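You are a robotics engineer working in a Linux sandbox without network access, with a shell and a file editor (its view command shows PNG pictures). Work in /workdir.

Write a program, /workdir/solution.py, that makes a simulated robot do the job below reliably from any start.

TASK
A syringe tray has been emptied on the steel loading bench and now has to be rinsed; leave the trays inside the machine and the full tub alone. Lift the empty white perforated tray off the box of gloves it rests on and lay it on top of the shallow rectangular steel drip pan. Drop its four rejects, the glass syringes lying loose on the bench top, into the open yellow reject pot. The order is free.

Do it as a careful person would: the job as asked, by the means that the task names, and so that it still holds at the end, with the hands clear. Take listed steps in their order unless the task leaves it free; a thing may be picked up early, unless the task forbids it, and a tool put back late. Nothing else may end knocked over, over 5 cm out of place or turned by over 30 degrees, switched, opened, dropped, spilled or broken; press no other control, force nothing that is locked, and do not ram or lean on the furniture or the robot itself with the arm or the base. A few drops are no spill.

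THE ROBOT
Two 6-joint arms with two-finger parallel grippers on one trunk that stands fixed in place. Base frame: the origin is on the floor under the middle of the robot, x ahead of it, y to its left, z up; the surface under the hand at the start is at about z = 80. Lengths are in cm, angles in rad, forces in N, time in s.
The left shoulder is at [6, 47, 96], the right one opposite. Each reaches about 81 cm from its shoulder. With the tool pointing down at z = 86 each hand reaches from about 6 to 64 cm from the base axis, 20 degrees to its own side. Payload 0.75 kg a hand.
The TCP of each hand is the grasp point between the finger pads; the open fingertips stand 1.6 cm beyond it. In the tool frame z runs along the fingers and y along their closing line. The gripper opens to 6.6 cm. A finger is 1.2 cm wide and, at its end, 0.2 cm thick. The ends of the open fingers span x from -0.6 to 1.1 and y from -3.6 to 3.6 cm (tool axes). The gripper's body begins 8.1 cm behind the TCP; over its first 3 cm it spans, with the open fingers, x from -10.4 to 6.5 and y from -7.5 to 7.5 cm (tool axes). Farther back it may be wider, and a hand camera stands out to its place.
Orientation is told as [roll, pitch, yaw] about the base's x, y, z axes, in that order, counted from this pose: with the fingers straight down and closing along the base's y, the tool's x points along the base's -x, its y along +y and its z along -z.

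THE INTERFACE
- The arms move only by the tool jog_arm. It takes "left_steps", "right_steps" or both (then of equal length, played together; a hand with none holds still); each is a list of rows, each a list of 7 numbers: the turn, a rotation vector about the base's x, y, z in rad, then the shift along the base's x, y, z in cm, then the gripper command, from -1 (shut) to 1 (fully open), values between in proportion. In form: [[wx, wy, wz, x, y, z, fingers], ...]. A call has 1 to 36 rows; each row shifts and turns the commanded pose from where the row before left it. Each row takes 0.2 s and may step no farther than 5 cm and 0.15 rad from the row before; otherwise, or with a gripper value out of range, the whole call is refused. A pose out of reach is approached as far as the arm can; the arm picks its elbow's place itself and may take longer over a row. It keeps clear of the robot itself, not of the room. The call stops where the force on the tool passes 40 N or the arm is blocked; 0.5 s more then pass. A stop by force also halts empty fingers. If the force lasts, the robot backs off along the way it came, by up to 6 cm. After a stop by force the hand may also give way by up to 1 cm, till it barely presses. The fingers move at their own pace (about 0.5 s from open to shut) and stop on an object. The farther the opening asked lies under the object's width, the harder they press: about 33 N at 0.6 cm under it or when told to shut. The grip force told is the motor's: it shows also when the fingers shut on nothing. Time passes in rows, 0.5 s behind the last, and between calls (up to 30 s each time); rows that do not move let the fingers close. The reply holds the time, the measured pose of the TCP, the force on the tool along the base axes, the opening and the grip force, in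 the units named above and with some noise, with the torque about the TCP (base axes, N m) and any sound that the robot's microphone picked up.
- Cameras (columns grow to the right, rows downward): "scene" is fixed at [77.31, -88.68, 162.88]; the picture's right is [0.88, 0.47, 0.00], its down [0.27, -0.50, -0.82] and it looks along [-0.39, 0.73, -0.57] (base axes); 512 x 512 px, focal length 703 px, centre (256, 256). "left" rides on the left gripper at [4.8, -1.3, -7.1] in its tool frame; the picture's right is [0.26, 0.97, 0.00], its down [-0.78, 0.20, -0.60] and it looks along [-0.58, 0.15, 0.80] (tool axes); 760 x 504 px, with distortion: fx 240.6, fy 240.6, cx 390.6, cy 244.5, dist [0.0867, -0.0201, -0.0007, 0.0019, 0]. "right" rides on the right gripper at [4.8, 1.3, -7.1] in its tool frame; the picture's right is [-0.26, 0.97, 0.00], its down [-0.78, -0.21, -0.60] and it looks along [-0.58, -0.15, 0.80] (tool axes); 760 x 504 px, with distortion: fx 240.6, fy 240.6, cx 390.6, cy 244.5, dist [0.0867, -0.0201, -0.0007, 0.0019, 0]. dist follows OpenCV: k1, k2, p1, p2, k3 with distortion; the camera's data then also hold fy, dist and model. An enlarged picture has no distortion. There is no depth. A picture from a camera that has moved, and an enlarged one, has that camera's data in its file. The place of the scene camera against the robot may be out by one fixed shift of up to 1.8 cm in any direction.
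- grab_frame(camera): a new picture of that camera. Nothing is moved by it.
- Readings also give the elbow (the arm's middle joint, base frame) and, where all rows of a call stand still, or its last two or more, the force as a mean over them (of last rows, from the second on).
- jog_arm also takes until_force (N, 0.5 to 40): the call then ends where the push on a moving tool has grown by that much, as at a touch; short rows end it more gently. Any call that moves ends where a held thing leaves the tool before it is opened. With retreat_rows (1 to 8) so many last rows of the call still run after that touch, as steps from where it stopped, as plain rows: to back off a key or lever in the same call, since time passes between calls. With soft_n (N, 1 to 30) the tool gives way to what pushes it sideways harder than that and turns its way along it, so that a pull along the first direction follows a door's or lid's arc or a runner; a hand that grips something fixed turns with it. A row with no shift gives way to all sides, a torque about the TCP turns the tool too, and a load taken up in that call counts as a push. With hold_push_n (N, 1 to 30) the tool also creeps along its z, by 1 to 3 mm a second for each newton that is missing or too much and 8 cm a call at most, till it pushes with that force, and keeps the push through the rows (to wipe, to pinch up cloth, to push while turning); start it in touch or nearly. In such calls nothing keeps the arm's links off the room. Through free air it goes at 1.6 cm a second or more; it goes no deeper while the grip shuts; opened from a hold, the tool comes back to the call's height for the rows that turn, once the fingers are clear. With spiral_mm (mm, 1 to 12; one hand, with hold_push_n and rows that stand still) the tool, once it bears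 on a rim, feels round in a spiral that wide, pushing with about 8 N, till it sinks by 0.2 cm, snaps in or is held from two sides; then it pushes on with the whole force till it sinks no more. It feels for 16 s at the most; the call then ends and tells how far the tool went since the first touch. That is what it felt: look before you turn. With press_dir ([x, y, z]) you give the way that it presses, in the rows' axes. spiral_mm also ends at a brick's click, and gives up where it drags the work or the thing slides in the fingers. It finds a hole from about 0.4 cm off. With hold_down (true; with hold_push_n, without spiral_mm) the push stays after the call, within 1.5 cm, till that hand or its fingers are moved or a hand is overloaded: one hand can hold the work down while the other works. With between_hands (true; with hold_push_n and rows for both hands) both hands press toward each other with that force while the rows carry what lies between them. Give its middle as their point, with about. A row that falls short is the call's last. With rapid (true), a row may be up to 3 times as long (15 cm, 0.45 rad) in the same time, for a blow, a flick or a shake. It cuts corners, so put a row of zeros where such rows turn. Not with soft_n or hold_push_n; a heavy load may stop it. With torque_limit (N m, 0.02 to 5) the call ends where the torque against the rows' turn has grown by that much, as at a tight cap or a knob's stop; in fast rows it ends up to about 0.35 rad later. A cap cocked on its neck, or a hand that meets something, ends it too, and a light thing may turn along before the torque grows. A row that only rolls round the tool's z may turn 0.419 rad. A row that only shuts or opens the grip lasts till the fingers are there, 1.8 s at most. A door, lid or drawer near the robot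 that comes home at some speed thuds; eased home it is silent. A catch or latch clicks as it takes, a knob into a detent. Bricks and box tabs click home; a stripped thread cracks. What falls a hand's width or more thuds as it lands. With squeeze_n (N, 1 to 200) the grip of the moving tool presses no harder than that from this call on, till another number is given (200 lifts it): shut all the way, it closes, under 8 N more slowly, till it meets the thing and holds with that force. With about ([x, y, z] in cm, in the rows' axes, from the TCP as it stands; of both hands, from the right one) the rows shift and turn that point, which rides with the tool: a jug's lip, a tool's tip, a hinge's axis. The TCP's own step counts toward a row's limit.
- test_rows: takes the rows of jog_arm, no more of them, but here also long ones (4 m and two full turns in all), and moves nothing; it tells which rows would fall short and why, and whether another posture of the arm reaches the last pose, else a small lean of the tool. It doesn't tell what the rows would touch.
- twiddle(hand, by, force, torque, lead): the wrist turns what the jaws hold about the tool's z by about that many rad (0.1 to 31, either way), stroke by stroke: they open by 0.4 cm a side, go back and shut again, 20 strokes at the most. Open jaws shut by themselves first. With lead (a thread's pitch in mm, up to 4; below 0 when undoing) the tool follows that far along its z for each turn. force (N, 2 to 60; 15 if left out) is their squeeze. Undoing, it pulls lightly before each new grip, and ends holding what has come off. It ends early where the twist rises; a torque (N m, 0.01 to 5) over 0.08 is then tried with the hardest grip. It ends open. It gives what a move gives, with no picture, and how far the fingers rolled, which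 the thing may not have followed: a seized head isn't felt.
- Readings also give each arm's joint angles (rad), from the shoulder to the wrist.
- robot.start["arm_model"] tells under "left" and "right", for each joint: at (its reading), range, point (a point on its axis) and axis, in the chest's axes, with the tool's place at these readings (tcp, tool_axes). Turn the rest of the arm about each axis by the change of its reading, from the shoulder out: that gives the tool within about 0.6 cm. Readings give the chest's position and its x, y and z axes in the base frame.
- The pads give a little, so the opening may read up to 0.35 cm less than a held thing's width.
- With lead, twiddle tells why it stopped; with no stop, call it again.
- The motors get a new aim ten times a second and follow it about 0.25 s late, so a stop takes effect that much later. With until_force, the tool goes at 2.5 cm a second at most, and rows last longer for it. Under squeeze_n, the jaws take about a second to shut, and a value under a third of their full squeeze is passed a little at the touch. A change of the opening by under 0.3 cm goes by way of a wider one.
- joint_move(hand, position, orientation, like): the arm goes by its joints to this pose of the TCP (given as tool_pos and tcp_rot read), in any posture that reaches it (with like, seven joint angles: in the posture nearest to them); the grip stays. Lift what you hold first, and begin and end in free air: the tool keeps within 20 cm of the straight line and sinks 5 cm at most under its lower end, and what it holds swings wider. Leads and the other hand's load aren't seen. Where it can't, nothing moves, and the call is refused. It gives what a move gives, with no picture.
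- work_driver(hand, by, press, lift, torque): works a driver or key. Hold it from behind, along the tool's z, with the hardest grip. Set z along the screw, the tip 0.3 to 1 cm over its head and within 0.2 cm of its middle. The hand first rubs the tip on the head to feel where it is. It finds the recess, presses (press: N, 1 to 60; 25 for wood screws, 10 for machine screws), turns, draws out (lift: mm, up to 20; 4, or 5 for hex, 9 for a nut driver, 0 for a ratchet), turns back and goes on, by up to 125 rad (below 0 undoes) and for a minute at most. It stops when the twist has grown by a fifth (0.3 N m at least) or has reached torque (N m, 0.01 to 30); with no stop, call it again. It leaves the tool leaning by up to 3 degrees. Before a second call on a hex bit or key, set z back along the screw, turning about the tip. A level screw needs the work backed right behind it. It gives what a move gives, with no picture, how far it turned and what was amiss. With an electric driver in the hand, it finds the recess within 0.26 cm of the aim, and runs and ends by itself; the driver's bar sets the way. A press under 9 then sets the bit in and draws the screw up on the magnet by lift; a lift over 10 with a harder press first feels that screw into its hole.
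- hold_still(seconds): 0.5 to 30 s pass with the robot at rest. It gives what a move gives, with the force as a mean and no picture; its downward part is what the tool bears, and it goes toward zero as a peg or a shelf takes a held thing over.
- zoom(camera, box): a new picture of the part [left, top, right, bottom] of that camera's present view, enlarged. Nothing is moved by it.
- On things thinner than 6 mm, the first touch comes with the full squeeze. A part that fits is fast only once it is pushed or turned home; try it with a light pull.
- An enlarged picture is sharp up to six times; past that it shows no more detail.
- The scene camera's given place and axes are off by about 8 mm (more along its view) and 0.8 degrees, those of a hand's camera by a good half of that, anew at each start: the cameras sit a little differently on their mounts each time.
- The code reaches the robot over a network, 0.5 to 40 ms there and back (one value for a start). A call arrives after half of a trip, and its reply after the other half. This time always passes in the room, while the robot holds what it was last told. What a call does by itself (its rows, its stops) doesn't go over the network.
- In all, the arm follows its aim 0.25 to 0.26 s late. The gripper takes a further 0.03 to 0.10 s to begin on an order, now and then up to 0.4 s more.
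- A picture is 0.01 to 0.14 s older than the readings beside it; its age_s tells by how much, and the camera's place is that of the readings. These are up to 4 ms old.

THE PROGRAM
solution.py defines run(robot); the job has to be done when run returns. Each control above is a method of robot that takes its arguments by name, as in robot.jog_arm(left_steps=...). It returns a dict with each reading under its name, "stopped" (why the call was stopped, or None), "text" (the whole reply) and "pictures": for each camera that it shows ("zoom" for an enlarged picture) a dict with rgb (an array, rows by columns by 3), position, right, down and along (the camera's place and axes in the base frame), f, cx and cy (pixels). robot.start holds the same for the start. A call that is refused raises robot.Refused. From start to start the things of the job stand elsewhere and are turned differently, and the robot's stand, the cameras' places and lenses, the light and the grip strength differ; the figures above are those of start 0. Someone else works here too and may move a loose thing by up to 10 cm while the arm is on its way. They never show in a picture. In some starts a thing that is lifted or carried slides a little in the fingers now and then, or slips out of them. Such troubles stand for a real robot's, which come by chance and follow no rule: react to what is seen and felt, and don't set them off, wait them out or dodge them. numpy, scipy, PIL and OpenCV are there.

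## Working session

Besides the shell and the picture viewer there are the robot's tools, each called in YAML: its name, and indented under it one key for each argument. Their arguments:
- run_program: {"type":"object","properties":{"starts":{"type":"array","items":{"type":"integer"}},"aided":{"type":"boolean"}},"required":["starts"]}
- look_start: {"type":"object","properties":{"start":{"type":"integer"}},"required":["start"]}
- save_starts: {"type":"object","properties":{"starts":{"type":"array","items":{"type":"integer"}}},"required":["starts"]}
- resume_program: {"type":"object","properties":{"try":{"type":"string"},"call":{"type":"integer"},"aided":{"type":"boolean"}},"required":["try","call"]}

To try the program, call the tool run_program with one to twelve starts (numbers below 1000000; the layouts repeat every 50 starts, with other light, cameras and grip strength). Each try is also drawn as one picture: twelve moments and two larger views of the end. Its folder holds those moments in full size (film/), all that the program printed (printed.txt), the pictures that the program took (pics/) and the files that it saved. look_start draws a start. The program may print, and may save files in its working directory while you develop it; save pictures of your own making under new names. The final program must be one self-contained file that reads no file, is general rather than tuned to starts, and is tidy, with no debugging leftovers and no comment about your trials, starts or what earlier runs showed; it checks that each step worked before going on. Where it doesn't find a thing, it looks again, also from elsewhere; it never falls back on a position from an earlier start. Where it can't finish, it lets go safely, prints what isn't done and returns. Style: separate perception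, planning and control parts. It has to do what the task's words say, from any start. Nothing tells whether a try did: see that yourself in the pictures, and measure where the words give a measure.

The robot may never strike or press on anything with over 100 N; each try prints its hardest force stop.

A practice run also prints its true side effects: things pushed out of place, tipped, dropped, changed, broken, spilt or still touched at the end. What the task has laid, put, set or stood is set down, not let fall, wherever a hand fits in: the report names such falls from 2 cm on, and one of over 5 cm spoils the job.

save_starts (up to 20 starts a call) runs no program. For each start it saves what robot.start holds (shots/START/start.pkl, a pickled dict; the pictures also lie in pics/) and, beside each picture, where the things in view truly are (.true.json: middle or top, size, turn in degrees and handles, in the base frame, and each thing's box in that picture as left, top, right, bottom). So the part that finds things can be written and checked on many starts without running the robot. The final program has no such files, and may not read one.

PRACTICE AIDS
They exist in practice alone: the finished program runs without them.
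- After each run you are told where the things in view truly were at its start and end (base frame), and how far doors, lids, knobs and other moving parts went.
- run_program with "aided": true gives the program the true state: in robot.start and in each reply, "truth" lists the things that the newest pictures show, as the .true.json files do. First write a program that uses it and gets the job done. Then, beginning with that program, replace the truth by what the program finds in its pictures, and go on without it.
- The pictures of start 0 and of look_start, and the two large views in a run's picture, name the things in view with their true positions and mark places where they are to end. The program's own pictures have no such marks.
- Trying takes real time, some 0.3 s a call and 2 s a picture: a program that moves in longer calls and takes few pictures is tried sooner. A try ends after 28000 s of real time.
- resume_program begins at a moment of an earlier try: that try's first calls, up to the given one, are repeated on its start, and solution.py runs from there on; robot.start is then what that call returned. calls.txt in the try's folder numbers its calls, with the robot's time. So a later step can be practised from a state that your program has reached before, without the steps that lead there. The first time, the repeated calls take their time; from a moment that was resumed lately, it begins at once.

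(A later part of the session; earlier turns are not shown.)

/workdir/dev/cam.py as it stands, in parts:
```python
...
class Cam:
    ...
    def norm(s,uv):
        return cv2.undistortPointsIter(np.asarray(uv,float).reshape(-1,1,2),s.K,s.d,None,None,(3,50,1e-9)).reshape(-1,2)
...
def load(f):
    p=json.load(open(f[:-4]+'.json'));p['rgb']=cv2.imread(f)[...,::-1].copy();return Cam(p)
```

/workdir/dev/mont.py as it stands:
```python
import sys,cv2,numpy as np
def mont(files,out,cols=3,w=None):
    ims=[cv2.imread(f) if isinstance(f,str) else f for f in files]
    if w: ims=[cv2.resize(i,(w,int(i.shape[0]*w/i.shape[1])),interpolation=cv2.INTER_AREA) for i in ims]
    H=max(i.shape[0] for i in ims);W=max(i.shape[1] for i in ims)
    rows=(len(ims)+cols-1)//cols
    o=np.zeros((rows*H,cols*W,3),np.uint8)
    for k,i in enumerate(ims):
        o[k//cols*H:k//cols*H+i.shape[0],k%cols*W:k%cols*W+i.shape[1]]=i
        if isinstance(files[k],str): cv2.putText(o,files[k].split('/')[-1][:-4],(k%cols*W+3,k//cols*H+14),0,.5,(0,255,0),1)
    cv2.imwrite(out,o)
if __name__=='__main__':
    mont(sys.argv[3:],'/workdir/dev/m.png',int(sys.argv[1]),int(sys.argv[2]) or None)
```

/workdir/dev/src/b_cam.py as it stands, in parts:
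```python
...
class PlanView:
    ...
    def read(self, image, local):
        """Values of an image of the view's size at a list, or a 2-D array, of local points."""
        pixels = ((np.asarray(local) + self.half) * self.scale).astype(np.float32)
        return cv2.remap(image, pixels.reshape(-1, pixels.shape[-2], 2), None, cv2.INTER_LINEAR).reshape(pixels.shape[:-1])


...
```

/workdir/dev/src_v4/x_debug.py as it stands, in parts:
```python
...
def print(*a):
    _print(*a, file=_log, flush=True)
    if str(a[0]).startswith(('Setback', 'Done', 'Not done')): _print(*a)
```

run_program:
  starts: [2005,38,2009,2010,2011,2012,2013,2014,2015,2016,2017,2018]

```text
start 2005: the program ran to its end; ended at 156 s after 102 calls; force stops 0; side effects: none; picture: runs/021_start2005/film.png
truly, at the start (base frame, cm): empty syringe tray middle [52.0, 18.0, 87.5], turned -90.0 degrees; steel drip pan middle [52.6, -18.7, 81.4], turned -174.0 degrees; sound sample syringe middle [25.9, -8.0, 80.5], turned -90.0 degrees; reject pot middle [29.0, 7.8, 85.9], turned 5.0 degrees; sound sample syringe middle [25.9, -13.0, 80.5], turned -90.0 degrees; sound sample syringe middle [25.9, -18.0, 80.5], turned -90.0 degrees; cracked sample syringe middle [25.9, -23.0, 80.5], turned -90.0 degrees; sponge middle [51.0, 45.0, 81.6]; tip cap middle [22.5, -23.0, 80.4], turned -90.0 degrees; tip cap middle [22.5, -18.0, 80.4], turned -90.0 degrees; tip cap middle [22.5, -13.0, 80.4], turned -90.0 degrees; magnifying glass middle [51.5, 64.5, 80.9], turned -85.0 degrees; tip cap middle [22.5, -8.0, 80.4], turned -90.0 degrees; box of nitrile gloves middle [52.0, 18.0, 83.3], turned 0.0 degrees; batch card middle [63.0, 67.0, 80.0], turned -86.0 degrees; tare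 button middle [69.4, 34.2, 81.9], slid to -0.0 (shut 0.0, open 0.2)
truly, at the end (base frame, cm): empty syringe tray middle [52.4, -18.6, 83.7], turned -62.0 degrees; steel drip pan middle [52.6, -18.7, 81.4], turned -174.0 degrees; sound sample syringe middle [25.9, -8.0, 80.5], turned -90.0 degrees; reject pot middle [29.0, 7.8, 85.9], turned 5.0 degrees; sound sample syringe middle [25.9, -13.0, 80.5], turned -90.0 degrees; sound sample syringe middle [25.9, -18.0, 80.5], turned -90.0 degrees; cracked sample syringe middle [25.9, -23.0, 80.5], turned -90.0 degrees; magnifying glass middle [51.5, 64.5, 80.9], turned -85.0 degrees
truly, parts that move: tare button slides from 0 (shut) to 2 (open) mm: -0 at the start, -0 to -0 on the way, -0 at the end; left bench drawer slides from 0 (shut) to 340 (open) mm: 0 at the start, 0 to 0 on the way, 0 at the end; right bench drawer slides from 0 (shut) to 340 (open) mm: 0 at the start, 0 to 0 on the way, 0 at the end
Setback MODE t_back
Setback: the tray slides in the fingers
Not done: only 0 of the 4 syringes are known to be in the pot.

start 38: the program ran to its end; ended at 75 s after 56 calls; force stops 0; side effects: tray bench was dropped, not set down; picture: runs/021_start38/film.png
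truly, at the start (base frame, cm): empty syringe tray middle [52.0, 28.0, 87.5], turned -90.0 degrees; steel drip pan middle [48.3, -10.2, 81.4], turned 128.0 degrees; sound sample syringe middle [25.9, 2.0, 80.5], turned -90.0 degrees; reject pot middle [31.1, 22.7, 85.9], turned -169.0 degrees; sound sample syringe middle [25.9, -3.0, 80.5], turned -90.0 degrees; sound sample syringe middle [25.9, -8.0, 80.5], turned -90.0 degrees; cracked sample syringe middle [25.9, -13.0, 80.5], turned -90.0 degrees; tip cap middle [22.5, -8.0, 80.4], turned -90.0 degrees; tip cap middle [22.5, -13.0, 80.4], turned -90.0 degrees; tip cap middle [22.5, -3.0, 80.4], turned -90.0 degrees; tip cap middle [22.5, 2.0, 80.4], turned -90.0 degrees; box of nitrile gloves middle [52.0, 28.0, 83.3], turned 0.0 degrees; right bench drawer middle [37.8, -14.8, 67.3], slid to 0.0 (shut 0.0, open 34.0)
truly, at the end (base frame, cm): empty syringe tray middle [48.5, 12.6, 84.6], turned -91.0 degrees; steel drip pan middle [48.3, -10.3, 81.4], turned 128.0 degrees; sound sample syringe middle [25.9, 2.0, 80.5], turned -90.0 degrees; reject pot middle [31.1, 22.7, 85.9], turned -169.0 degrees; sound sample syringe middle [25.9, -3.0, 80.5], turned -90.0 degrees; sound sample syringe middle [25.9, -8.0, 80.5], turned -90.0 degrees; cracked sample syringe middle [25.9, -13.0, 80.5], turned -90.0 degrees; glass syringe middle [75.5, -42.6, 85.4], turned -90.0 degrees; sponge middle [51.0, 55.0, 81.6]; glass syringe middle [75.5, -40.6, 85.4], turned -90.0 degrees; glass syringe middle [76.6, -41.6, 85.4], turned -90.0 degrees; glass syringe middle [75.5, -38.6, 85.4], turned -90.0 degrees; glass syringe middle [76.6, -39.6, 85.4], turned -90.0 degrees; glass syringe middle [75.5, -36.5, 85.4], turned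 -90.0 degrees; glass syringe middle [77.8, -40.6, 85.4], turned -90.0 degrees; magnifying glass middle [51.5, 74.5, 80.9], turned -85.0 degrees
truly, parts that move: right bench drawer slides from 0 (shut) to 340 (open) mm: 0 at the start, 0 to 0 on the way, 0 at the end; tare button slides from 0 (shut) to 2 (open) mm: -0 at the start, -0 to -0 on the way, -0 at the end
Setback MODE t_box2
Setback: the tray is not between the fingers
Setback: the arms cannot get at both the tray and the pan
Setback: the arms cannot get at both the tray and the pan
Setback: the arms cannot get at both the tray and the pan
Setback: the arms cannot get at both the tray and the pan
Setback: the arms cannot get at both the tray and the pan
Setback: the arms cannot get at both the tray and the pan
Not done: only 0 of the 4 syringes are known to be in the pot.
Not done: the tray does not lie on the drip pan.

start 2009: the program ran to its end; ended at 137 s after 86 calls; force stops 0; side effects: none; picture: runs/021_start2009/film.png
truly, at the start (base frame, cm): empty syringe tray middle [52.0, 23.0, 87.5], turned -90.0 degrees; steel drip pan middle [50.0, -11.9, 81.4], turned -28.0 degrees; sound sample syringe middle [25.9, -3.0, 80.5], turned -90.0 degrees; reject pot middle [28.8, 20.9, 85.9], turned 123.0 degrees; sound sample syringe middle [25.9, -8.0, 80.5], turned -90.0 degrees; sound sample syringe middle [25.9, -13.0, 80.5], turned -90.0 degrees; cracked sample syringe middle [25.9, -18.0, 80.5], turned -90.0 degrees; tip cap middle [22.5, -18.0, 80.4], turned -90.0 degrees; tip cap middle [22.5, -13.0, 80.4], turned -90.0 degrees; tip cap middle [22.5, -8.0, 80.4], turned -90.0 degrees; magnifying glass middle [51.5, 69.5, 80.9], turned -85.0 degrees; tip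 cap middle [22.5, -3.0, 80.4], turned -90.0 degrees; sponge middle [51.0, 50.0, 81.6]; batch card middle [63.0, 72.0, 80.0], turned -86.0 degrees; left bench drawer middle [37.8, 69.0, 67.3], slid to 0.0 (shut 0.0, open 34.0); wiping cloth middle [57.8, 91.8, 80.1]
truly, at the end (base frame, cm): empty syringe tray middle [50.0, -11.3, 83.7], turned -82.0 degrees; steel drip pan middle [50.0, -11.9, 81.4], turned -28.0 degrees; sound sample syringe middle [25.9, -3.0, 80.5], turned -90.0 degrees; reject pot middle [28.8, 20.9, 85.9], turned 123.0 degrees; sound sample syringe middle [25.9, -8.0, 80.5], turned -90.0 degrees; sound sample syringe middle [25.9, -13.0, 80.5], turned -90.0 degrees; cracked sample syringe middle [25.9, -18.0, 80.5], turned -90.0 degrees; sponge middle [51.0, 50.0, 81.6]; magnifying glass middle [51.5, 69.5, 80.9], turned -85.0 degrees
truly, parts that move: left bench drawer slides from 0 (shut) to 340 (open) mm: 0 at the start, 0 to 0 on the way, 0 at the end; tare button slides from 0 (shut) to 2 (open) mm: -0 at the start, -0 to -0 on the way, -0 at the end; right bench drawer slides from 0 (shut) to 340 (open) mm: 0 at the start, 0 to 0 on the way, 0 at the end
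Setback MODE t_box
Setback: the tray is not between the fingers
Not done: only 0 of the 4 syringes are known to be in the pot.

start 2010: the program ran to its end; ended at 150 s after 87 calls; force stops 4, the hardest at 47 N; side effects: tub bench tipped; tray bench tipped; syringe bench was pushed out of place; tub empty was pushed out of place; syringe bench was pushed out of place; syringe bench was pushed out of place; picture: runs/021_start2010/film.png
truly, at the start (base frame, cm): empty syringe tray middle [52.0, 28.0, 87.5], turned -90.0 degrees; steel drip pan middle [46.7, -7.9, 81.4], turned 178.0 degrees; sound sample syringe middle [25.9, 2.0, 80.5], turned -90.0 degrees; reject pot middle [32.8, 20.2, 85.9], turned 21.0 degrees; sound sample syringe middle [25.9, -3.0, 80.5], turned -90.0 degrees; sound sample syringe middle [25.9, -8.0, 80.5], turned -90.0 degrees; cracked sample syringe middle [25.9, -13.0, 80.5], turned -90.0 degrees; tip cap middle [22.5, -13.0, 80.4], turned -90.0 degrees; tip cap middle [22.5, -8.0, 80.4], turned -90.0 degrees; tip cap middle [22.5, -3.0, 80.4], turned -90.0 degrees; tip cap middle [22.5, 2.0, 80.4], turned -90.0 degrees; magnifying glass middle [51.5, 74.5, 80.9], turned -85.0 degrees; sponge middle [51.0, 55.0, 81.6]; batch card middle [63.0, 77.0, 80.0], turned -86.0 degrees; right bench drawer middle [37.8, -14.8, 67.3], slid to 0.0 (shut 0.0, open 34.0)
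truly, at the end (base frame, cm): empty syringe tray middle [48.7, 15.5, 85.1], turned -91.0 degrees; steel drip pan middle [51.0, -9.9, 81.4], turned 169.0 degrees; sound sample syringe middle [25.9, 2.0, 80.5], turned -90.0 degrees; reject pot middle [32.8, 20.2, 85.9], turned 20.0 degrees; sound sample syringe middle [25.9, -3.0, 80.5], turned -90.0 degrees; sound sample syringe middle [25.9, -8.0, 80.5], turned -90.0 degrees; cracked sample syringe middle [25.9, -13.0, 80.5], turned -90.0 degrees; glass syringe middle [39.5, -5.9, 100.2], turned -44.0 degrees; glass syringe middle [39.4, -4.7, 101.1], turned -45.0 degrees; glass syringe middle [38.0, -4.6, 100.4], turned -45.0 degrees; glass syringe middle [39.2, -3.4, 102.0], turned -45.0 degrees; glass syringe middle [37.9, -3.3, 101.3], turned -45.0 degrees; glass syringe middle [36.5, -3.2, 100.6], turned -45.0 degrees; glass syringe middle [39.1, -2.1, 102.9], turned -45.0 degrees; glass syringe middle [37.7, -2.1, 102.2], turned -45.0 degrees; glass syringe middle [40.4, -2.2, 103.6], turned -46.0 degrees
truly, parts that move: right bench drawer slides from 0 (shut) to 340 (open) mm: 0 at the start, 0 to 0 on the way, 0 at the end; tare button slides from 0 (shut) to 2 (open) mm: -0 at the start, -0 to -0 on the way, -0 at the end
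Setback MODE t_box2
Setback: the tray is not between the fingers
Setback: the right arm was held up: stopped in row 6 (right hand): the arm was blocked; the commanded pose is now the measured one
Setback: the right arm was held up: stopped in row 4 (right hand): the force on the tool passed its limit at 40 N (the readings are from after the stop); the commanded pose is now the measured one
Setback: the right arm was held up: stopped in row 6 (right hand): the force on the tool passed its limit at 40 N (the readings are from after the stop); the commanded pose is now the measured one
Setback: the right arm was held up: stopped in row 8 (right hand): the force on the tool passed its limit at 40 N (the readings are from after the stop); the commanded pose is now the measured one
Setback: the right arm was held up: stopped in row 13 (right hand): the force on the tool passed its limit at 47 N (the readings are from after the stop); the commanded pose is now the measured one
Setback: the right arm was held up: out of reach
Setback: the left arm cannot reach [31. 14. 99.]
Not done: only 0 of the 4 syringes are known to be in the pot.
Not done: the tray does not lie on the drip pan.

start 2011: the program ran to its end; ended at 105 s after 71 calls; force stops 0; side effects: tray bench was dropped, not set down; picture: runs/021_start2011/film.png
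truly, at the start (base frame, cm): empty syringe tray middle [57.0, 28.0, 87.5], turned -90.0 degrees; steel drip pan middle [47.8, -7.9, 81.4], turned 73.0 degrees; sound sample syringe middle [30.9, 2.0, 80.5], turned -90.0 degrees; reject pot middle [32.3, 23.7, 85.9], turned 80.0 degrees; sound sample syringe middle [30.9, -3.0, 80.5], turned -90.0 degrees; sound sample syringe middle [30.9, -8.0, 80.5], turned -90.0 degrees; cracked sample syringe middle [30.9, -13.0, 80.5], turned -90.0 degrees; tip cap middle [27.5, -8.0, 80.4], turned -90.0 degrees; tip cap middle [27.5, -3.0, 80.4], turned -90.0 degrees; tip cap middle [27.5, -13.0, 80.4], turned -90.0 degrees; tip cap middle [27.5, 2.0, 80.4], turned -90.0 degrees; magnifying glass middle [56.5, 74.5, 80.9], turned -85.0 degrees; sponge middle [56.0, 55.0, 81.6]; left bench drawer middle [42.9, 74.0, 67.3], slid to 0.0 (shut 0.0, open 34.0)
truly, at the end (base frame, cm): empty syringe tray middle [50.2, 0.8, 83.6], turned -83.0 degrees; steel drip pan middle [47.8, -7.9, 81.4], turned 73.0 degrees; sound sample syringe middle [30.9, 2.0, 80.5], turned -90.0 degrees; reject pot middle [32.3, 23.7, 85.9], turned 80.0 degrees; sound sample syringe middle [30.9, -3.0, 80.5], turned -90.0 degrees; sound sample syringe middle [30.9, -8.0, 80.5], turned -90.0 degrees; cracked sample syringe middle [30.9, -13.0, 80.5], turned -90.0 degrees; sponge middle [56.0, 55.0, 81.6]
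truly, parts that move: left bench drawer slides from 0 (shut) to 340 (open) mm: 0 at the start, 0 to 0 on the way, 0 at the end; tare button slides from 0 (shut) to 2 (open) mm: -0 at the start, -0 to -0 on the way, -0 at the end; right bench drawer slides from 0 (shut) to 340 (open) mm: 0 at the start, 0 to 0 on the way, 0 at the end
Setback MODE t_mid
Setback: the tray is not between the fingers
Setback: the arms cannot get at both the tray and the pan
Setback: the arms cannot get at both the tray and the pan
Setback: the arms cannot get at both the tray and the pan
Setback: the arms cannot get at both the tray and the pan
Setback: the arms cannot get at both the tray and the pan
Setback: the arms cannot get at both the tray and the pan
Not done: only 0 of the 4 syringes are known to be in the pot.
Not done: the tray does not lie on the drip pan.

start 2012: the program ran to its end; ended at 72 s after 44 calls; force stops 0; side effects: none; picture: runs/021_start2012/film.png
truly, at the start (base frame, cm): empty syringe tray middle [57.0, 28.0, 87.5], turned -90.0 degrees; steel drip pan middle [56.5, -13.7, 81.4], turned 135.0 degrees; sound sample syringe middle [30.9, 2.0, 80.5], turned -90.0 degrees; reject pot middle [32.3, 22.7, 85.9], turned -90.0 degrees; sound sample syringe middle [30.9, -3.0, 80.5], turned -90.0 degrees; sound sample syringe middle [30.9, -8.0, 80.5], turned -90.0 degrees; cracked sample syringe middle [30.9, -13.0, 80.5], turned -90.0 degrees; tip cap middle [27.5, -13.0, 80.4], turned -90.0 degrees; tip cap middle [27.5, -8.0, 80.4], turned -90.0 degrees; tip cap middle [27.5, -3.0, 80.4], turned -90.0 degrees; tip cap middle [27.5, 2.0, 80.4], turned -90.0 degrees; sponge middle [56.0, 55.0, 81.6]; magnifying glass middle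 [56.5, 74.5, 80.9], turned -85.0 degrees
truly, at the end (base frame, cm): empty syringe tray middle [54.0, -12.8, 83.7], turned -68.0 degrees; steel drip pan middle [56.5, -13.7, 81.4], turned 135.0 degrees; reject pot middle [32.3, 22.7, 85.9], turned -90.0 degrees; sound sample syringe middle [30.9, -8.0, 80.5], turned -90.0 degrees; cracked sample syringe middle [30.9, -13.0, 80.5], turned -90.0 degrees
truly, parts that move: left bench drawer slides from 0 (shut) to 340 (open) mm: 0 at the start, 0 to 0 on the way, 0 at the end; tare button slides from 0 (shut) to 2 (open) mm: -0 at the start, -0 to -0 on the way, -0 at the end; right bench drawer slides from 0 (shut) to 340 (open) mm: 0 at the start, 0 to 0 on the way, 0 at the end
Setback MODE t_pan
Setback: the tray is not between the fingers
Not done: only 0 of the 4 syringes are known to be in the pot.

start 2013: the program ran to its end; ended at 143 s after 80 calls; force stops 0; side effects: tray bench was dropped, not set down; picture: runs/021_start2013/film.png
truly, at the start (base frame, cm): empty syringe tray middle [52.0, 28.0, 87.5], turned -90.0 degrees; steel drip pan middle [54.2, 5.5, 81.4], turned 151.0 degrees; sound sample syringe middle [25.9, 2.0, 80.5], turned -90.0 degrees; reject pot middle [28.3, 18.8, 85.9], turned 147.0 degrees; sound sample syringe middle [25.9, -3.0, 80.5], turned -90.0 degrees; sound sample syringe middle [25.9, -8.0, 80.5], turned -90.0 degrees; cracked sample syringe middle [25.9, -13.0, 80.5], turned -90.0 degrees; tip cap middle [22.5, -8.0, 80.4], turned -90.0 degrees; tip cap middle [22.5, -3.0, 80.4], turned -90.0 degrees; tip cap middle [22.5, -13.0, 80.4], turned -90.0 degrees; tip cap middle [22.5, 2.0, 80.4], turned -90.0 degrees; box of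 nitrile gloves middle [52.0, 28.0, 83.3], turned 0.0 degrees
truly, at the end (base frame, cm): empty syringe tray middle [52.8, 17.9, 86.2], turned -23.0 degrees; steel drip pan middle [54.2, 5.5, 81.4], turned 151.0 degrees; sound sample syringe middle [25.9, 2.0, 80.5], turned -90.0 degrees; reject pot middle [28.3, 18.8, 85.9], turned 147.0 degrees; sound sample syringe middle [25.9, -3.0, 80.5], turned -90.0 degrees; sound sample syringe middle [25.9, -8.0, 80.5], turned -90.0 degrees; cracked sample syringe middle [25.9, -13.0, 80.5], turned -90.0 degrees; sponge middle [51.0, 55.0, 81.6]
truly, parts that move: tare button slides from 0 (shut) to 2 (open) mm: -0 at the start, -0 to -0 on the way, -0 at the end
Setback MODE t_box
Setback: the right hand's camera does not see the tray
Setback: the right hand's camera does not see the tray
Setback: things have been moved
Setback: the right arm cannot reach [ 23.  25. 104.]
Setback: the left arm was held up: out of reach
Setback: the left arm was held up: out of reach
Setback: the left arm was held up: out of reach
Not done: only 0 of the 4 syringes are known to be in the pot.
Not done: the tray does not lie on the drip pan.

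start 2014: the program ran to its end; ended at 320 s after 186 calls; force stops 0; side effects: none; picture: runs/021_start2014/film.png
truly, at the start (base frame, cm): empty syringe tray middle [52.0, 23.0, 87.5], turned -90.0 degrees; steel drip pan middle [45.3, -2.5, 81.4], turned -129.0 degrees; sound sample syringe middle [25.9, -3.0, 80.5], turned -90.0 degrees; reject pot middle [30.1, 19.5, 85.9], turned 176.0 degrees; sound sample syringe middle [25.9, -8.0, 80.5], turned -90.0 degrees; sound sample syringe middle [25.9, -13.0, 80.5], turned -90.0 degrees; cracked sample syringe middle [25.9, -18.0, 80.5], turned -90.0 degrees; tip cap middle [22.5, -13.0, 80.4], turned -90.0 degrees; tip cap middle [22.5, -8.0, 80.4], turned -90.0 degrees; tip cap middle [22.5, -18.0, 80.4], turned -90.0 degrees; tip cap middle [22.5, -3.0, 80.4], turned -90.0 degrees; box of nitrile gloves middle [52.0, 23.0, 83.3], turned 0.0 degrees
truly, at the end (base frame, cm): empty syringe tray middle [52.0, 23.0, 87.5], turned -90.0 degrees; steel drip pan middle [45.3, -2.5, 81.4], turned -129.0 degrees; sound sample syringe middle [30.0, 20.0, 80.9], turned -7.0 degrees; reject pot middle [30.1, 19.6, 85.9], turned 176.0 degrees; sound sample syringe middle [32.1, 20.1, 80.9], turned 10.0 degrees; sound sample syringe middle [28.2, 19.5, 80.9], turned -173.0 degrees; cracked sample syringe middle [30.7, 20.7, 81.5], turned 1.0 degrees; sponge middle [51.0, 50.0, 81.6]; magnifying glass middle [51.5, 69.5, 80.9], turned -85.0 degrees; batch card middle [63.0, 72.0, 80.0], turned -86.0 degrees; left bench drawer middle [37.9, 69.0, 67.3], slid to 0.0 (shut 0.0, open 34.0); glass syringe middle [75.5, -47.6, 85.4], turned -90.0 degrees; tare button middle [69.4, 39.2,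 81.9], slid to -0.0 (shut 0.0, open 0.2); glass syringe middle [75.5, -45.6, 85.4], turned -90.0 degrees; glass syringe middle [76.6, -46.6, 85.4], turned -90.0 degrees; glass syringe middle [76.6, -44.6, 85.4], turned -90.0 degrees
truly, parts that move: left bench drawer slides from 0 (shut) to 340 (open) mm: 0 at the start, 0 to 0 on the way, 0 at the end; tare button slides from 0 (shut) to 2 (open) mm: -0 at the start, -0 to -0 on the way, -0 at the end; right bench drawer slides from 0 (shut) to 340 (open) mm: 0 at the start, 0 to 0 on the way, 0 at the end
Setback MODE s_low
Setback: there is no syringe between the fingers
Setback: there is no syringe between the fingers
Setback: the syringe is not where it was seen
Setback: the syringe is not where it was seen
Not done: the tray does not lie on the drip pan.

start 2015: the program ran to its end; ended at 260 s after 169 calls; force stops 0; side effects: none; picture: runs/021_start2015/film.png
truly, at the start (base frame, cm): empty syringe tray middle [52.0, 18.0, 87.5], turned -90.0 degrees; steel drip pan middle [47.2, -1.9, 81.4], turned 69.0 degrees; sound sample syringe middle [25.9, -8.0, 80.5], turned -90.0 degrees; reject pot middle [27.2, 8.6, 85.9], turned 103.0 degrees; sound sample syringe middle [25.9, -13.0, 80.5], turned -90.0 degrees; sound sample syringe middle [25.9, -18.0, 80.5], turned -90.0 degrees; cracked sample syringe middle [25.9, -23.0, 80.5], turned -90.0 degrees; tip cap middle [22.5, -23.0, 80.4], turned -90.0 degrees; tip cap middle [22.5, -18.0, 80.4], turned -90.0 degrees; tip cap middle [22.5, -13.0, 80.4], turned -90.0 degrees; tip cap middle [22.5, -8.0, 80.4], turned -90.0 degrees; box of nitrile gloves middle [52.0, 18.0, 83.3], turned 0.0 degrees
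truly, at the end (base frame, cm): empty syringe tray middle [52.0, 18.0, 87.5], turned -90.0 degrees; steel drip pan middle [47.2, -1.9, 81.4], turned 69.0 degrees; sound sample syringe middle [26.8, 9.1, 81.6], turned -2.0 degrees; reject pot middle [27.2, 8.7, 85.9], turned 103.0 degrees; sound sample syringe middle [25.8, 10.5, 81.7], turned 109.0 degrees; sound sample syringe middle [28.0, 6.8, 81.3], turned -56.0 degrees; cracked sample syringe middle [26.9, 8.5, 80.9], turned -28.0 degrees; sponge middle [51.0, 45.0, 81.6]; batch card middle [63.0, 67.0, 80.0], turned -86.0 degrees; glass syringe middle [75.5, -46.5, 85.4], turned -90.0 degrees; glass syringe middle [75.5, -44.5, 85.4], turned -90.0 degrees; wiping cloth middle [57.8, 86.8, 80.1]; glass syringe middle [75.5, -42.5, 85.4], turned -90.0 degrees; glass syringe middle [76.6, -43.5, 85.4], turned -90.0 degrees; glass syringe middle [77.8, -46.5, 85.4], turned -90.0 degrees; glass syringe middle [75.5, -40.5, 85.4], turned -90.0 degrees
truly, parts that move: tare button slides from 0 (shut) to 2 (open) mm: -0 at the start, -0 to -0 on the way, -0 at the end; right bench drawer slides from 0 (shut) to 340 (open) mm: 0 at the start, 0 to 0 on the way, 0 at the end; left bench drawer slides from 0 (shut) to 340 (open) mm: 0 at the start, 0 to 0 on the way, 0 at the end
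Setback MODE s_mid
Setback: there is no syringe between the fingers
Setback: there is no syringe between the fingers
Not done: the tray does not lie on the drip pan.

start 2016: the program ran to its end; ended at 225 s after 146 calls; force stops 0; side effects: none; picture: runs/021_start2016/film.png
truly, at the start (base frame, cm): empty syringe tray middle [52.0, 23.0, 87.5], turned -90.0 degrees; steel drip pan middle [55.3, 2.5, 81.4], turned -32.0 degrees; sound sample syringe middle [25.9, -3.0, 80.5], turned -90.0 degrees; reject pot middle [28.3, 17.3, 85.9], turned -131.0 degrees; sound sample syringe middle [25.9, -8.0, 80.5], turned -90.0 degrees; sound sample syringe middle [25.9, -13.0, 80.5], turned -90.0 degrees; cracked sample syringe middle [25.9, -18.0, 80.5], turned -90.0 degrees; tip cap middle [22.5, -13.0, 80.4], turned -90.0 degrees; tip cap middle [22.5, -8.0, 80.4], turned -90.0 degrees; tip cap middle [22.5, -18.0, 80.4], turned -90.0 degrees; tip cap middle [22.5, -3.0, 80.4], turned -90.0 degrees; magnifying glass middle [51.5, 69.5, 80.9], turned -85.0 degrees; sponge middle [51.0, 50.0, 81.6]; batch card middle [63.0, 72.0, 80.0], turned -86.0 degrees; wiping cloth middle [57.8, 91.8, 80.1]
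truly, at the end (base frame, cm): empty syringe tray middle [52.0, 23.0, 87.5], turned -90.0 degrees; steel drip pan middle [55.3, 2.5, 81.4], turned -32.0 degrees; reject pot middle [28.3, 17.3, 85.9], turned -131.0 degrees; cracked sample syringe middle [28.7, 18.4, 81.6], turned 54.0 degrees; sponge middle [51.0, 50.0, 81.6]; magnifying glass middle [51.5, 69.5, 80.9], turned -85.0 degrees; batch card middle [63.0, 72.0, 80.0], turned -86.0 degrees; glass syringe middle [75.5, -47.6, 85.4], turned -90.0 degrees; tare button middle [69.4, 39.2, 81.9], slid to -0.0 (shut 0.0, open 0.2); glass syringe middle [75.5, -45.6, 85.4], turned -90.0 degrees; glass syringe middle [76.6, -46.6, 85.4], turned -90.0 degrees; glass syringe middle [75.5, -43.6, 85.4], turned -90.0 degrees; glass syringe middle [76.6, -44.6, 85.4], turned -90.0 degrees; glass syringe middle [75.5, -41.6, 85.4], turned -90.0 degrees; glass syringe middle [74.3, -38.5, 85.4], turned -90.0 degrees; box of nitrile gloves middle [52.0, 23.0, 83.3], turned 0.0 degrees
truly, parts that move: tare button slides from 0 (shut) to 2 (open) mm: -0 at the start, -0 to -0 on the way, -0 at the end; right bench drawer slides from 0 (shut) to 340 (open) mm: 0 at the start, 0 to 0 on the way, 0 at the end
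Setback MODE s_view
Setback: there is no syringe between the fingers
Not done: the tray does not lie on the drip pan.

start 2017: the program ran to its end; ended at 349 s after 194 calls; force stops 1, the hardest at 40 N; side effects: none; picture: runs/021_start2017/film.png
truly, at the start (base frame, cm): empty syringe tray middle [52.0, 23.0, 87.5], turned -90.0 degrees; steel drip pan middle [56.4, -9.7, 81.4], turned 78.0 degrees; sound sample syringe middle [25.9, -3.0, 80.5], turned -90.0 degrees; reject pot middle [31.3, 7.4, 85.9], turned -132.0 degrees; sound sample syringe middle [25.9, -8.0, 80.5], turned -90.0 degrees; sound sample syringe middle [25.9, -13.0, 80.5], turned -90.0 degrees; cracked sample syringe middle [25.9, -18.0, 80.5], turned -90.0 degrees; tip cap middle [22.5, -13.0, 80.4], turned -90.0 degrees; tip cap middle [22.5, -8.0, 80.4], turned -90.0 degrees; tip cap middle [22.5, -18.0, 80.4], turned -90.0 degrees; tip cap middle [22.5, -3.0, 80.4], turned -90.0 degrees; magnifying glass middle [51.5, 69.5, 80.9], turned -85.0 degrees; sponge middle [51.0, 50.0, 81.6]; batch card middle [63.0, 72.0, 80.0], turned -86.0 degrees; wiping cloth middle [57.8, 91.8, 80.1]
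truly, at the end (base frame, cm): empty syringe tray middle [52.0, 23.0, 87.5], turned -90.0 degrees; steel drip pan middle [56.4, -9.7, 81.4], turned 78.0 degrees; reject pot middle [31.4, 7.5, 85.9], turned -132.0 degrees; cracked sample syringe middle [33.0, 7.5, 80.9], turned -14.0 degrees; sponge middle [51.0, 50.0, 81.6]; magnifying glass middle [51.5, 69.5, 80.9], turned -85.0 degrees; batch card middle [63.0, 72.0, 80.0], turned -86.0 degrees; glass syringe middle [75.5, -47.6, 85.4], turned -90.0 degrees; tare button middle [69.4, 39.2, 81.9], slid to -0.0 (shut 0.0, open 0.2); glass syringe middle [75.5, -45.6, 85.4], turned -90.0 degrees; glass syringe middle [76.6, -44.6, 85.4], turned -90.0 degrees; glass syringe middle [75.5, -41.6, 85.4], turned -90.0 degrees; box of nitrile gloves middle [52.0, 23.0, 83.3], turned 0.0 degrees; glass syringe middle [76.6, -42.6, 85.4], turned -90.0 degrees; glass syringe middle [75.5, -39.5, 85.4], turned -90.0 degrees; glass syringe middle [77.8, -43.6, 85.4], turned -90.0 degrees
truly, parts that move: tare button slides from 0 (shut) to 2 (open) mm: -0 at the start, -0 to -0 on the way, -0 at the end; right bench drawer slides from 0 (shut) to 340 (open) mm: 0 at the start, 0 to 0 on the way, 0 at the end; left bench drawer slides from 0 (shut) to 340 (open) mm: 0 at the start, 0 to 0 on the way, 0 at the end
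Setback MODE s_above
Setback: the right arm was held up: stopped in row 1 (right hand): the force on the tool passed its limit at 40 N (the readings are from after the stop); the commanded pose is now the measured one
Setback: there is no syringe between the fingers
Setback: the syringe is not where it was seen
Not done: only 3 of the 4 syringes are known to be in the pot.
Not done: the tray does not lie on the drip pan.

start 2018: the program ran to its end; ended at 111 s after 73 calls; force stops 0; side effects: none; picture: runs/021_start2018/film.png
truly, at the start (base frame, cm): empty syringe tray middle [52.0, 23.0, 87.5], turned -90.0 degrees; steel drip pan middle [52.9, -1.1, 81.4], turned 72.0 degrees; sound sample syringe middle [25.9, -3.0, 80.5], turned -90.0 degrees; reject pot middle [26.0, 9.4, 85.9], turned -5.0 degrees; sound sample syringe middle [25.9, -8.0, 80.5], turned -90.0 degrees; sound sample syringe middle [25.9, -13.0, 80.5], turned -90.0 degrees; cracked sample syringe middle [25.9, -18.0, 80.5], turned -90.0 degrees; tip cap middle [22.5, -13.0, 80.4], turned -90.0 degrees; tip cap middle [22.5, -8.0, 80.4], turned -90.0 degrees; tip cap middle [22.5, -18.0, 80.4], turned -90.0 degrees; tip cap middle [22.5, -3.0, 80.4], turned -90.0 degrees; magnifying glass middle [51.5, 69.5, 80.9], turned -85.0 degrees; sponge middle [51.0, 50.0, 81.6]; batch card middle [63.0, 72.0, 80.0], turned -86.0 degrees; wiping cloth middle [57.8, 91.8, 80.1]
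truly, at the end (base frame, cm): empty syringe tray middle [52.5, -1.6, 83.7], turned -87.0 degrees; steel drip pan middle [52.9, -1.1, 81.4], turned 72.0 degrees; sound sample syringe middle [25.9, -3.0, 80.5], turned -90.0 degrees; reject pot middle [26.0, 9.4, 85.9], turned -5.0 degrees; cracked sample syringe middle [25.9, -18.0, 80.5], turned -90.0 degrees; sponge middle [51.0, 50.0, 81.6]; magnifying glass middle [51.5, 69.5, 80.9], turned -85.0 degrees
truly, parts that move: tare button slides from 0 (shut) to 2 (open) mm: -0 at the start, -0 to -0 on the way, -0 at the end; right bench drawer slides from 0 (shut) to 340 (open) mm: 0 at the start, 0 to 0 on the way, 0 at the end
Setback MODE t_pan
Not done: only 0 of the 4 syringes are known to be in the pot.
```

```bash
cd /workdir/dev; grep -E "^      (tray|scene tray|hand tray|pan )|tray plan|Setback" ../runs/021_start2010/log.txt | cut -c1-130 | head -30; echo;  grep -E "^      (tray|scene tray|hand tray|pan )|tray plan|Setback" ../runs/021_start2013/log.txt | cut -c1-130 | head -24; echo;for s in 38 2011; do grep -E "^      (tray|pan )" ../runs/021_start$s/log.txt | tail -2; done; F=""; for s in 38 2010 2011 2013; do F="$F $(ls ../runs/021_start$s/pics/*scene.png | sed -n 7p)"; done; python3 mont.py 4 400 $F
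```

```text
Setback MODE t_box2
      tray (array([51.96, 24.89, 88.75]), array([-1. ,  0.1,  0.3]))
      pan fit 0.39 [0.82 0.68 0.98 0.81]
      pan (array([ 47.09, -10.89,  82.8 ]), array([ 0. ,  0. , 88.1]))
      tray (array([51.96, 24.89, 88.51]), array([-0. , -0. ,  0.3]))
      pan fit 0.39 [0.84 0.7  0.97 0.8 ]
      pan (array([ 47.1, -10.9,  82.8]), array([ 0. ,  0. , 88.1]))
   tray plan False left
      scene tray (array([51.98, 24.88, 88.5 ]), array([0. , 0. , 0.3]))
      hand tray (array([54.67, 31.61, 88.93]), array([-0.3, -0.5,  5. ]))
      scene tray (array([52.03, 24.84, 88.5 ]), array([0.5, 0. , 0.3]))
Setback: the tray is not between the fingers
      tray None
      tray None
      tray (array([ 82.56, -36.1 ,  86.69]), array([-0.5,  2.4, -0.2]))
      pan fit 0.39 [0.81 0.67 0.98 0.81]
      pan (array([ 47.09, -10.89,  82.8 ]), array([ 0.,  0., 88.]))
   tray plan False right
      scene tray None
      hand tray (array([ 84.9 , -34.58,  89.07]), array([ 0.2, -0.4, -2.3]))
      scene tray None
      scene tray None
Setback: the right arm was held up: stopped in row 6 (right hand): the arm was blocked; the commanded pose is now the measured one
      scene tray None
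Setback: the right arm was held up: stopped in row 4 (right hand): the force on the tool passed its limit at 40 N (the readings ar
      scene tray None
Setback: the right arm was held up: stopped in row 6 (right hand): the force on the tool passed its limit at 40 N (the readings ar
      scene tray None
Setback: the right arm was held up: stopped in row 8 (right hand): the force on the tool passed its limit at 40 N (the readings ar
      scene tray None

Setback MODE t_box
      tray (array([55.08, 28.99, 88.53]), array([ 0.1, -0.8, -0.6]))
      pan fit 0.38 [0.75 0.87 0.72 0.83]
      pan (array([57.16,  6.22, 82.8 ]), array([ 0. ,  0. , 60.7]))
      tray (array([55.08, 28.99, 88.52]), array([-0. , -0. , -0.6]))
      pan fit 0.38 [0.74 0.89 0.74 0.82]
      pan (array([57.17,  6.22, 82.8 ]), array([ 0. ,  0. , 60.6]))
   tray plan False left
      scene tray (array([55.09, 28.98, 88.51]), array([-0. ,  0. , -0.6]))
      hand tray (array([54.52, 29.76, 90.87]), array([-7. ,  2. ,  5.5]))
      scene tray (array([55.2 , 28.93, 88.59]), array([ 1.3,  0. , -0.7]))
      scene tray (array([50.76, 30.5 , 90.75]), array([17. ,  0. , -6.6]))
      scene tray None
      scene tray None
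      scene tray None
      hand tray None
      scene tray None
      hand tray None
Setback: the right hand's camera does not see the tray
      scene tray None
      scene tray None
      scene tray None
      hand tray None
      scene tray None

      pan fit 0.31 [0.64 0.45 0.91 0.94]
      pan (array([ 49.21, -12.09,  82.8 ]), array([ 0. ,  0. , 36.9]))
      tray (array([49.93,  0.7 , 84.55]), array([-1.9,  0.8,  6.4]))
      tray (array([49.93,  0.7 , 84.55]), array([-1.9,  0.8,  6.4]))
```

View /workdir/dev/m.png

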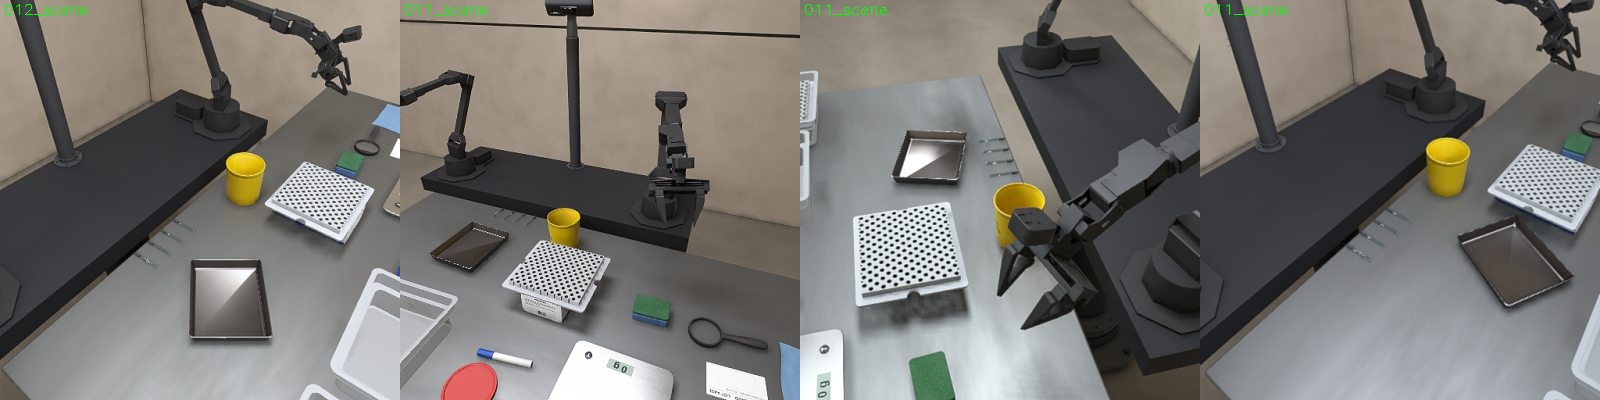

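```bash
cd /workdir/dev; for s in 38 2010 2011 2013; do echo $s $(ls ../runs/021_start$s/pics/*scene.png | xargs -n1 basename | cut -c1-3); done; F="$(ls ../runs/021_start38/pics/*scene.png | tail -1) $(ls ../runs/021_start2010/pics/*scene.png | sed -n 10p) $(ls ../runs/021_start2011/pics/*scene.png | tail -1) $(ls ../runs/021_start2013/pics/*scene.png | tail -1)"; python3 mont.py 4 400 $F
```

```text
38 000 001 003 004 009 011 012 018 040 042 043 044 046 047 048 050 051 052 054 055 056 058 059 060 062 063
2010 000 001 003 004 008 010 011 017 034 035 039 041 042 050 077 080 083
2011 000 001 003 004 008 010 011 017 046 066 068 069 071 072 074 075 077 078 080 081 083
2013 000 001 003 004 008 010 011 017 042 046 056 060 070 074
```

View /workdir/dev/m.png

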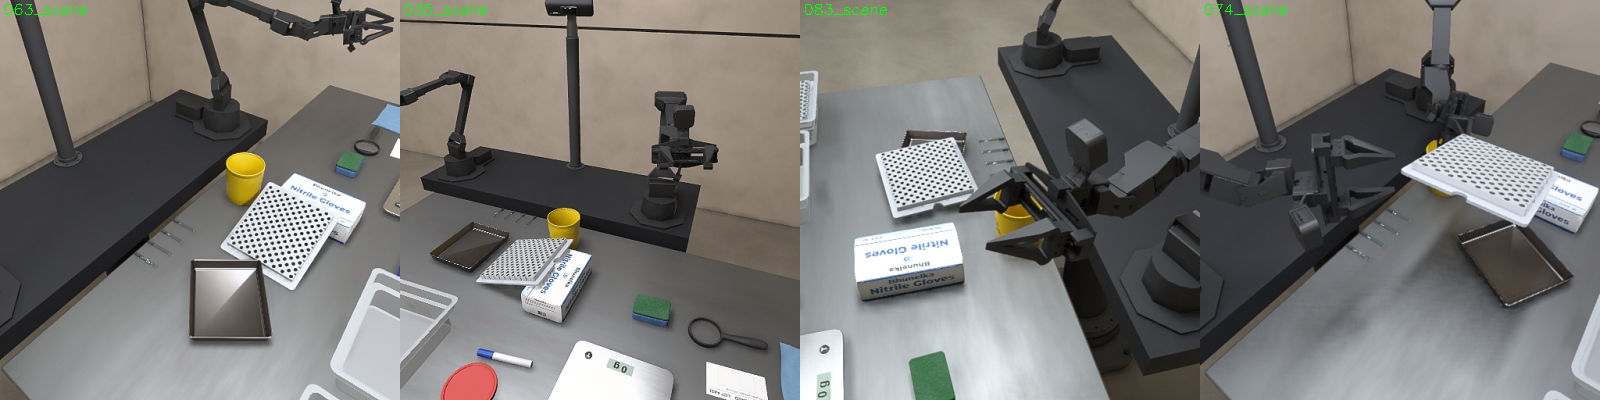

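```bash
cd /workdir/dev; for s in 2014 2017; do grep -E "^      (syr|trk)|take|Setback" ../runs/021_start$s/log.txt | grep -B6 "not where" | cut -c1-110; echo; done; grep -i "side eff" -r ../runs/017_start6/printed.txt | head -2; ls ../runs/021_start2010/pics | grep right.png | tr '\n' ' '
```

```text
      trk [23.69 -3.05] 179 0.041 0.43
      syr [26.71 -8.62] 176 0.044 0.44
      syr [ 26.41 -18.16] 169 0.038 0.49
   take right [ 26.41 -18.16] [0. 0. 0. 0.] 3.2 None
      trk [ 26.98 -17.55] 174 0.016 0.25
      trk [ 26.19 -17.45] 173 0.006 0.24
Setback: the syringe is not where it was seen
      syr [ 26.45 -18.21] 169 0.04 0.48
      syr [26.72 -8.66] 176 0.041 0.45
   take right [26.72 -8.66] [0. 0. 0. 0.] 3.2 None
      trk [27.  -8.1] 179 0.016 0.24
      trk [26.97 -8.18] 179 0.007 0.12
Setback: the syringe is not where it was seen

      trk [23.53 -7.6 ] -178 0.038 0.52
      trk [23.47 -7.4 ] -178 0.046 0.59
      syr [23.45 -3.28] -177 0.038 0.42
      syr [ 23.93 -18.64] 175 0.039 0.48
   take right [ 23.93 -18.64] [0. 0. 0. 0.] 3.2 None
      trk [ 22.9  -17.54] 177 0.013 0.39
Setback: the syringe is not where it was seen

000_right.png 038_right.png 051_right.png 059_right.png 
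```

```bash
cd /workdir/dev; python3 - <<'E'
import re,glob
from mont import mont
import cv2
F=[]
for s in (2014,2017):
    d=f'/workdir/runs/021_start{s}';L=open(d+'/log.txt').read().split('\n')
    import json
    pics=sorted(glob.glob(d+'/pics/*_right.png'))
    for i,l in enumerate(L):
        if 'not where' in l:
            p=[float(x) for x in re.findall(r'-?\d+\.?\d*',[m for m in L[:i] if m.startswith('   r t=')][-1].split('p=')[1].split(']')[0])]
            import numpy as np
            best=min(pics,key=lambda f:abs(np.linalg.norm(np.array(json.load(open(f[:-4]+'.json'))['position'])-p)-8.67)+abs(json.load(open(f[:-4]+'.json'))['position'][0]+4.8-p[0])+abs(json.load(open(f[:-4]+'.json'))['position'][2]-7.1-p[2]))
            F.append(best);print(best)
mont([cv2.imread(f)[60:420,150:650] for f in F],'m.png',3)
E
```

```text
/workdir/runs/021_start2014/pics/016_right.png
/workdir/runs/021_start2014/pics/074_right.png
/workdir/runs/021_start2017/pics/013_right.png
```

View /workdir/dev/m.png

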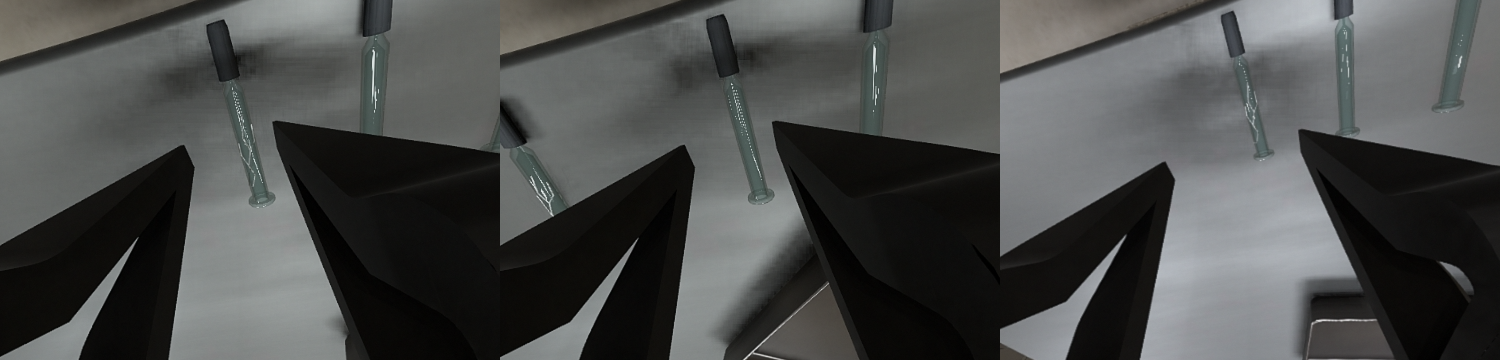

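```bash
cd /workdir/dev; python3 - <<'E'
import re,glob,json,numpy as np
from mont import mont
import cv2
F=[]
for s in (2014,2017):
    d=f'/workdir/runs/021_start{s}';L=open(d+'/log.txt').read().split('\n')
    pics=sorted(glob.glob(d+'/pics/*_right.png'))
    for i,l in enumerate(L):
        if 'not where' in l:
            p=np.array([float(x) for x in re.findall(r'-?\d+\.?\d*',[m for m in L[:i] if m.startswith('   r t=')][-1].split('p=')[1].split(']')[0])])
            best=min(pics,key=lambda f:np.linalg.norm(np.array(json.load(open(f[:-4]+'.json'))['position'])-p-[-4.8,1.3,7.1]))
            best2=min(pics,key=lambda f:np.linalg.norm(np.array(json.load(open(f[:-4]+'.json'))['position'])-p-[4.8,-1.3,7.1]))
            F.append(best2);print(best,best2,p,json.load(open(best2[:-4]+'.json'))['position'])
mont([cv2.imread(f)[60:420,150:650] for f in F],'m.png',3)
E
```

```text
/workdir/runs/021_start2014/pics/016_right.png /workdir/runs/021_start2014/pics/132_right.png [ 27.16 -17.55  83.64] [31.75, -19.39, 90.76]
/workdir/runs/021_start2014/pics/074_right.png /workdir/runs/021_start2014/pics/145_right.png [26.94 -8.23 83.4 ] [31.66, -9.71, 90.53]
/workdir/runs/021_start2017/pics/013_right.png /workdir/runs/021_start2017/pics/099_right.png [ 26.25 -19.81  87.1 ] [31.04, -21.31, 94.14]
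```

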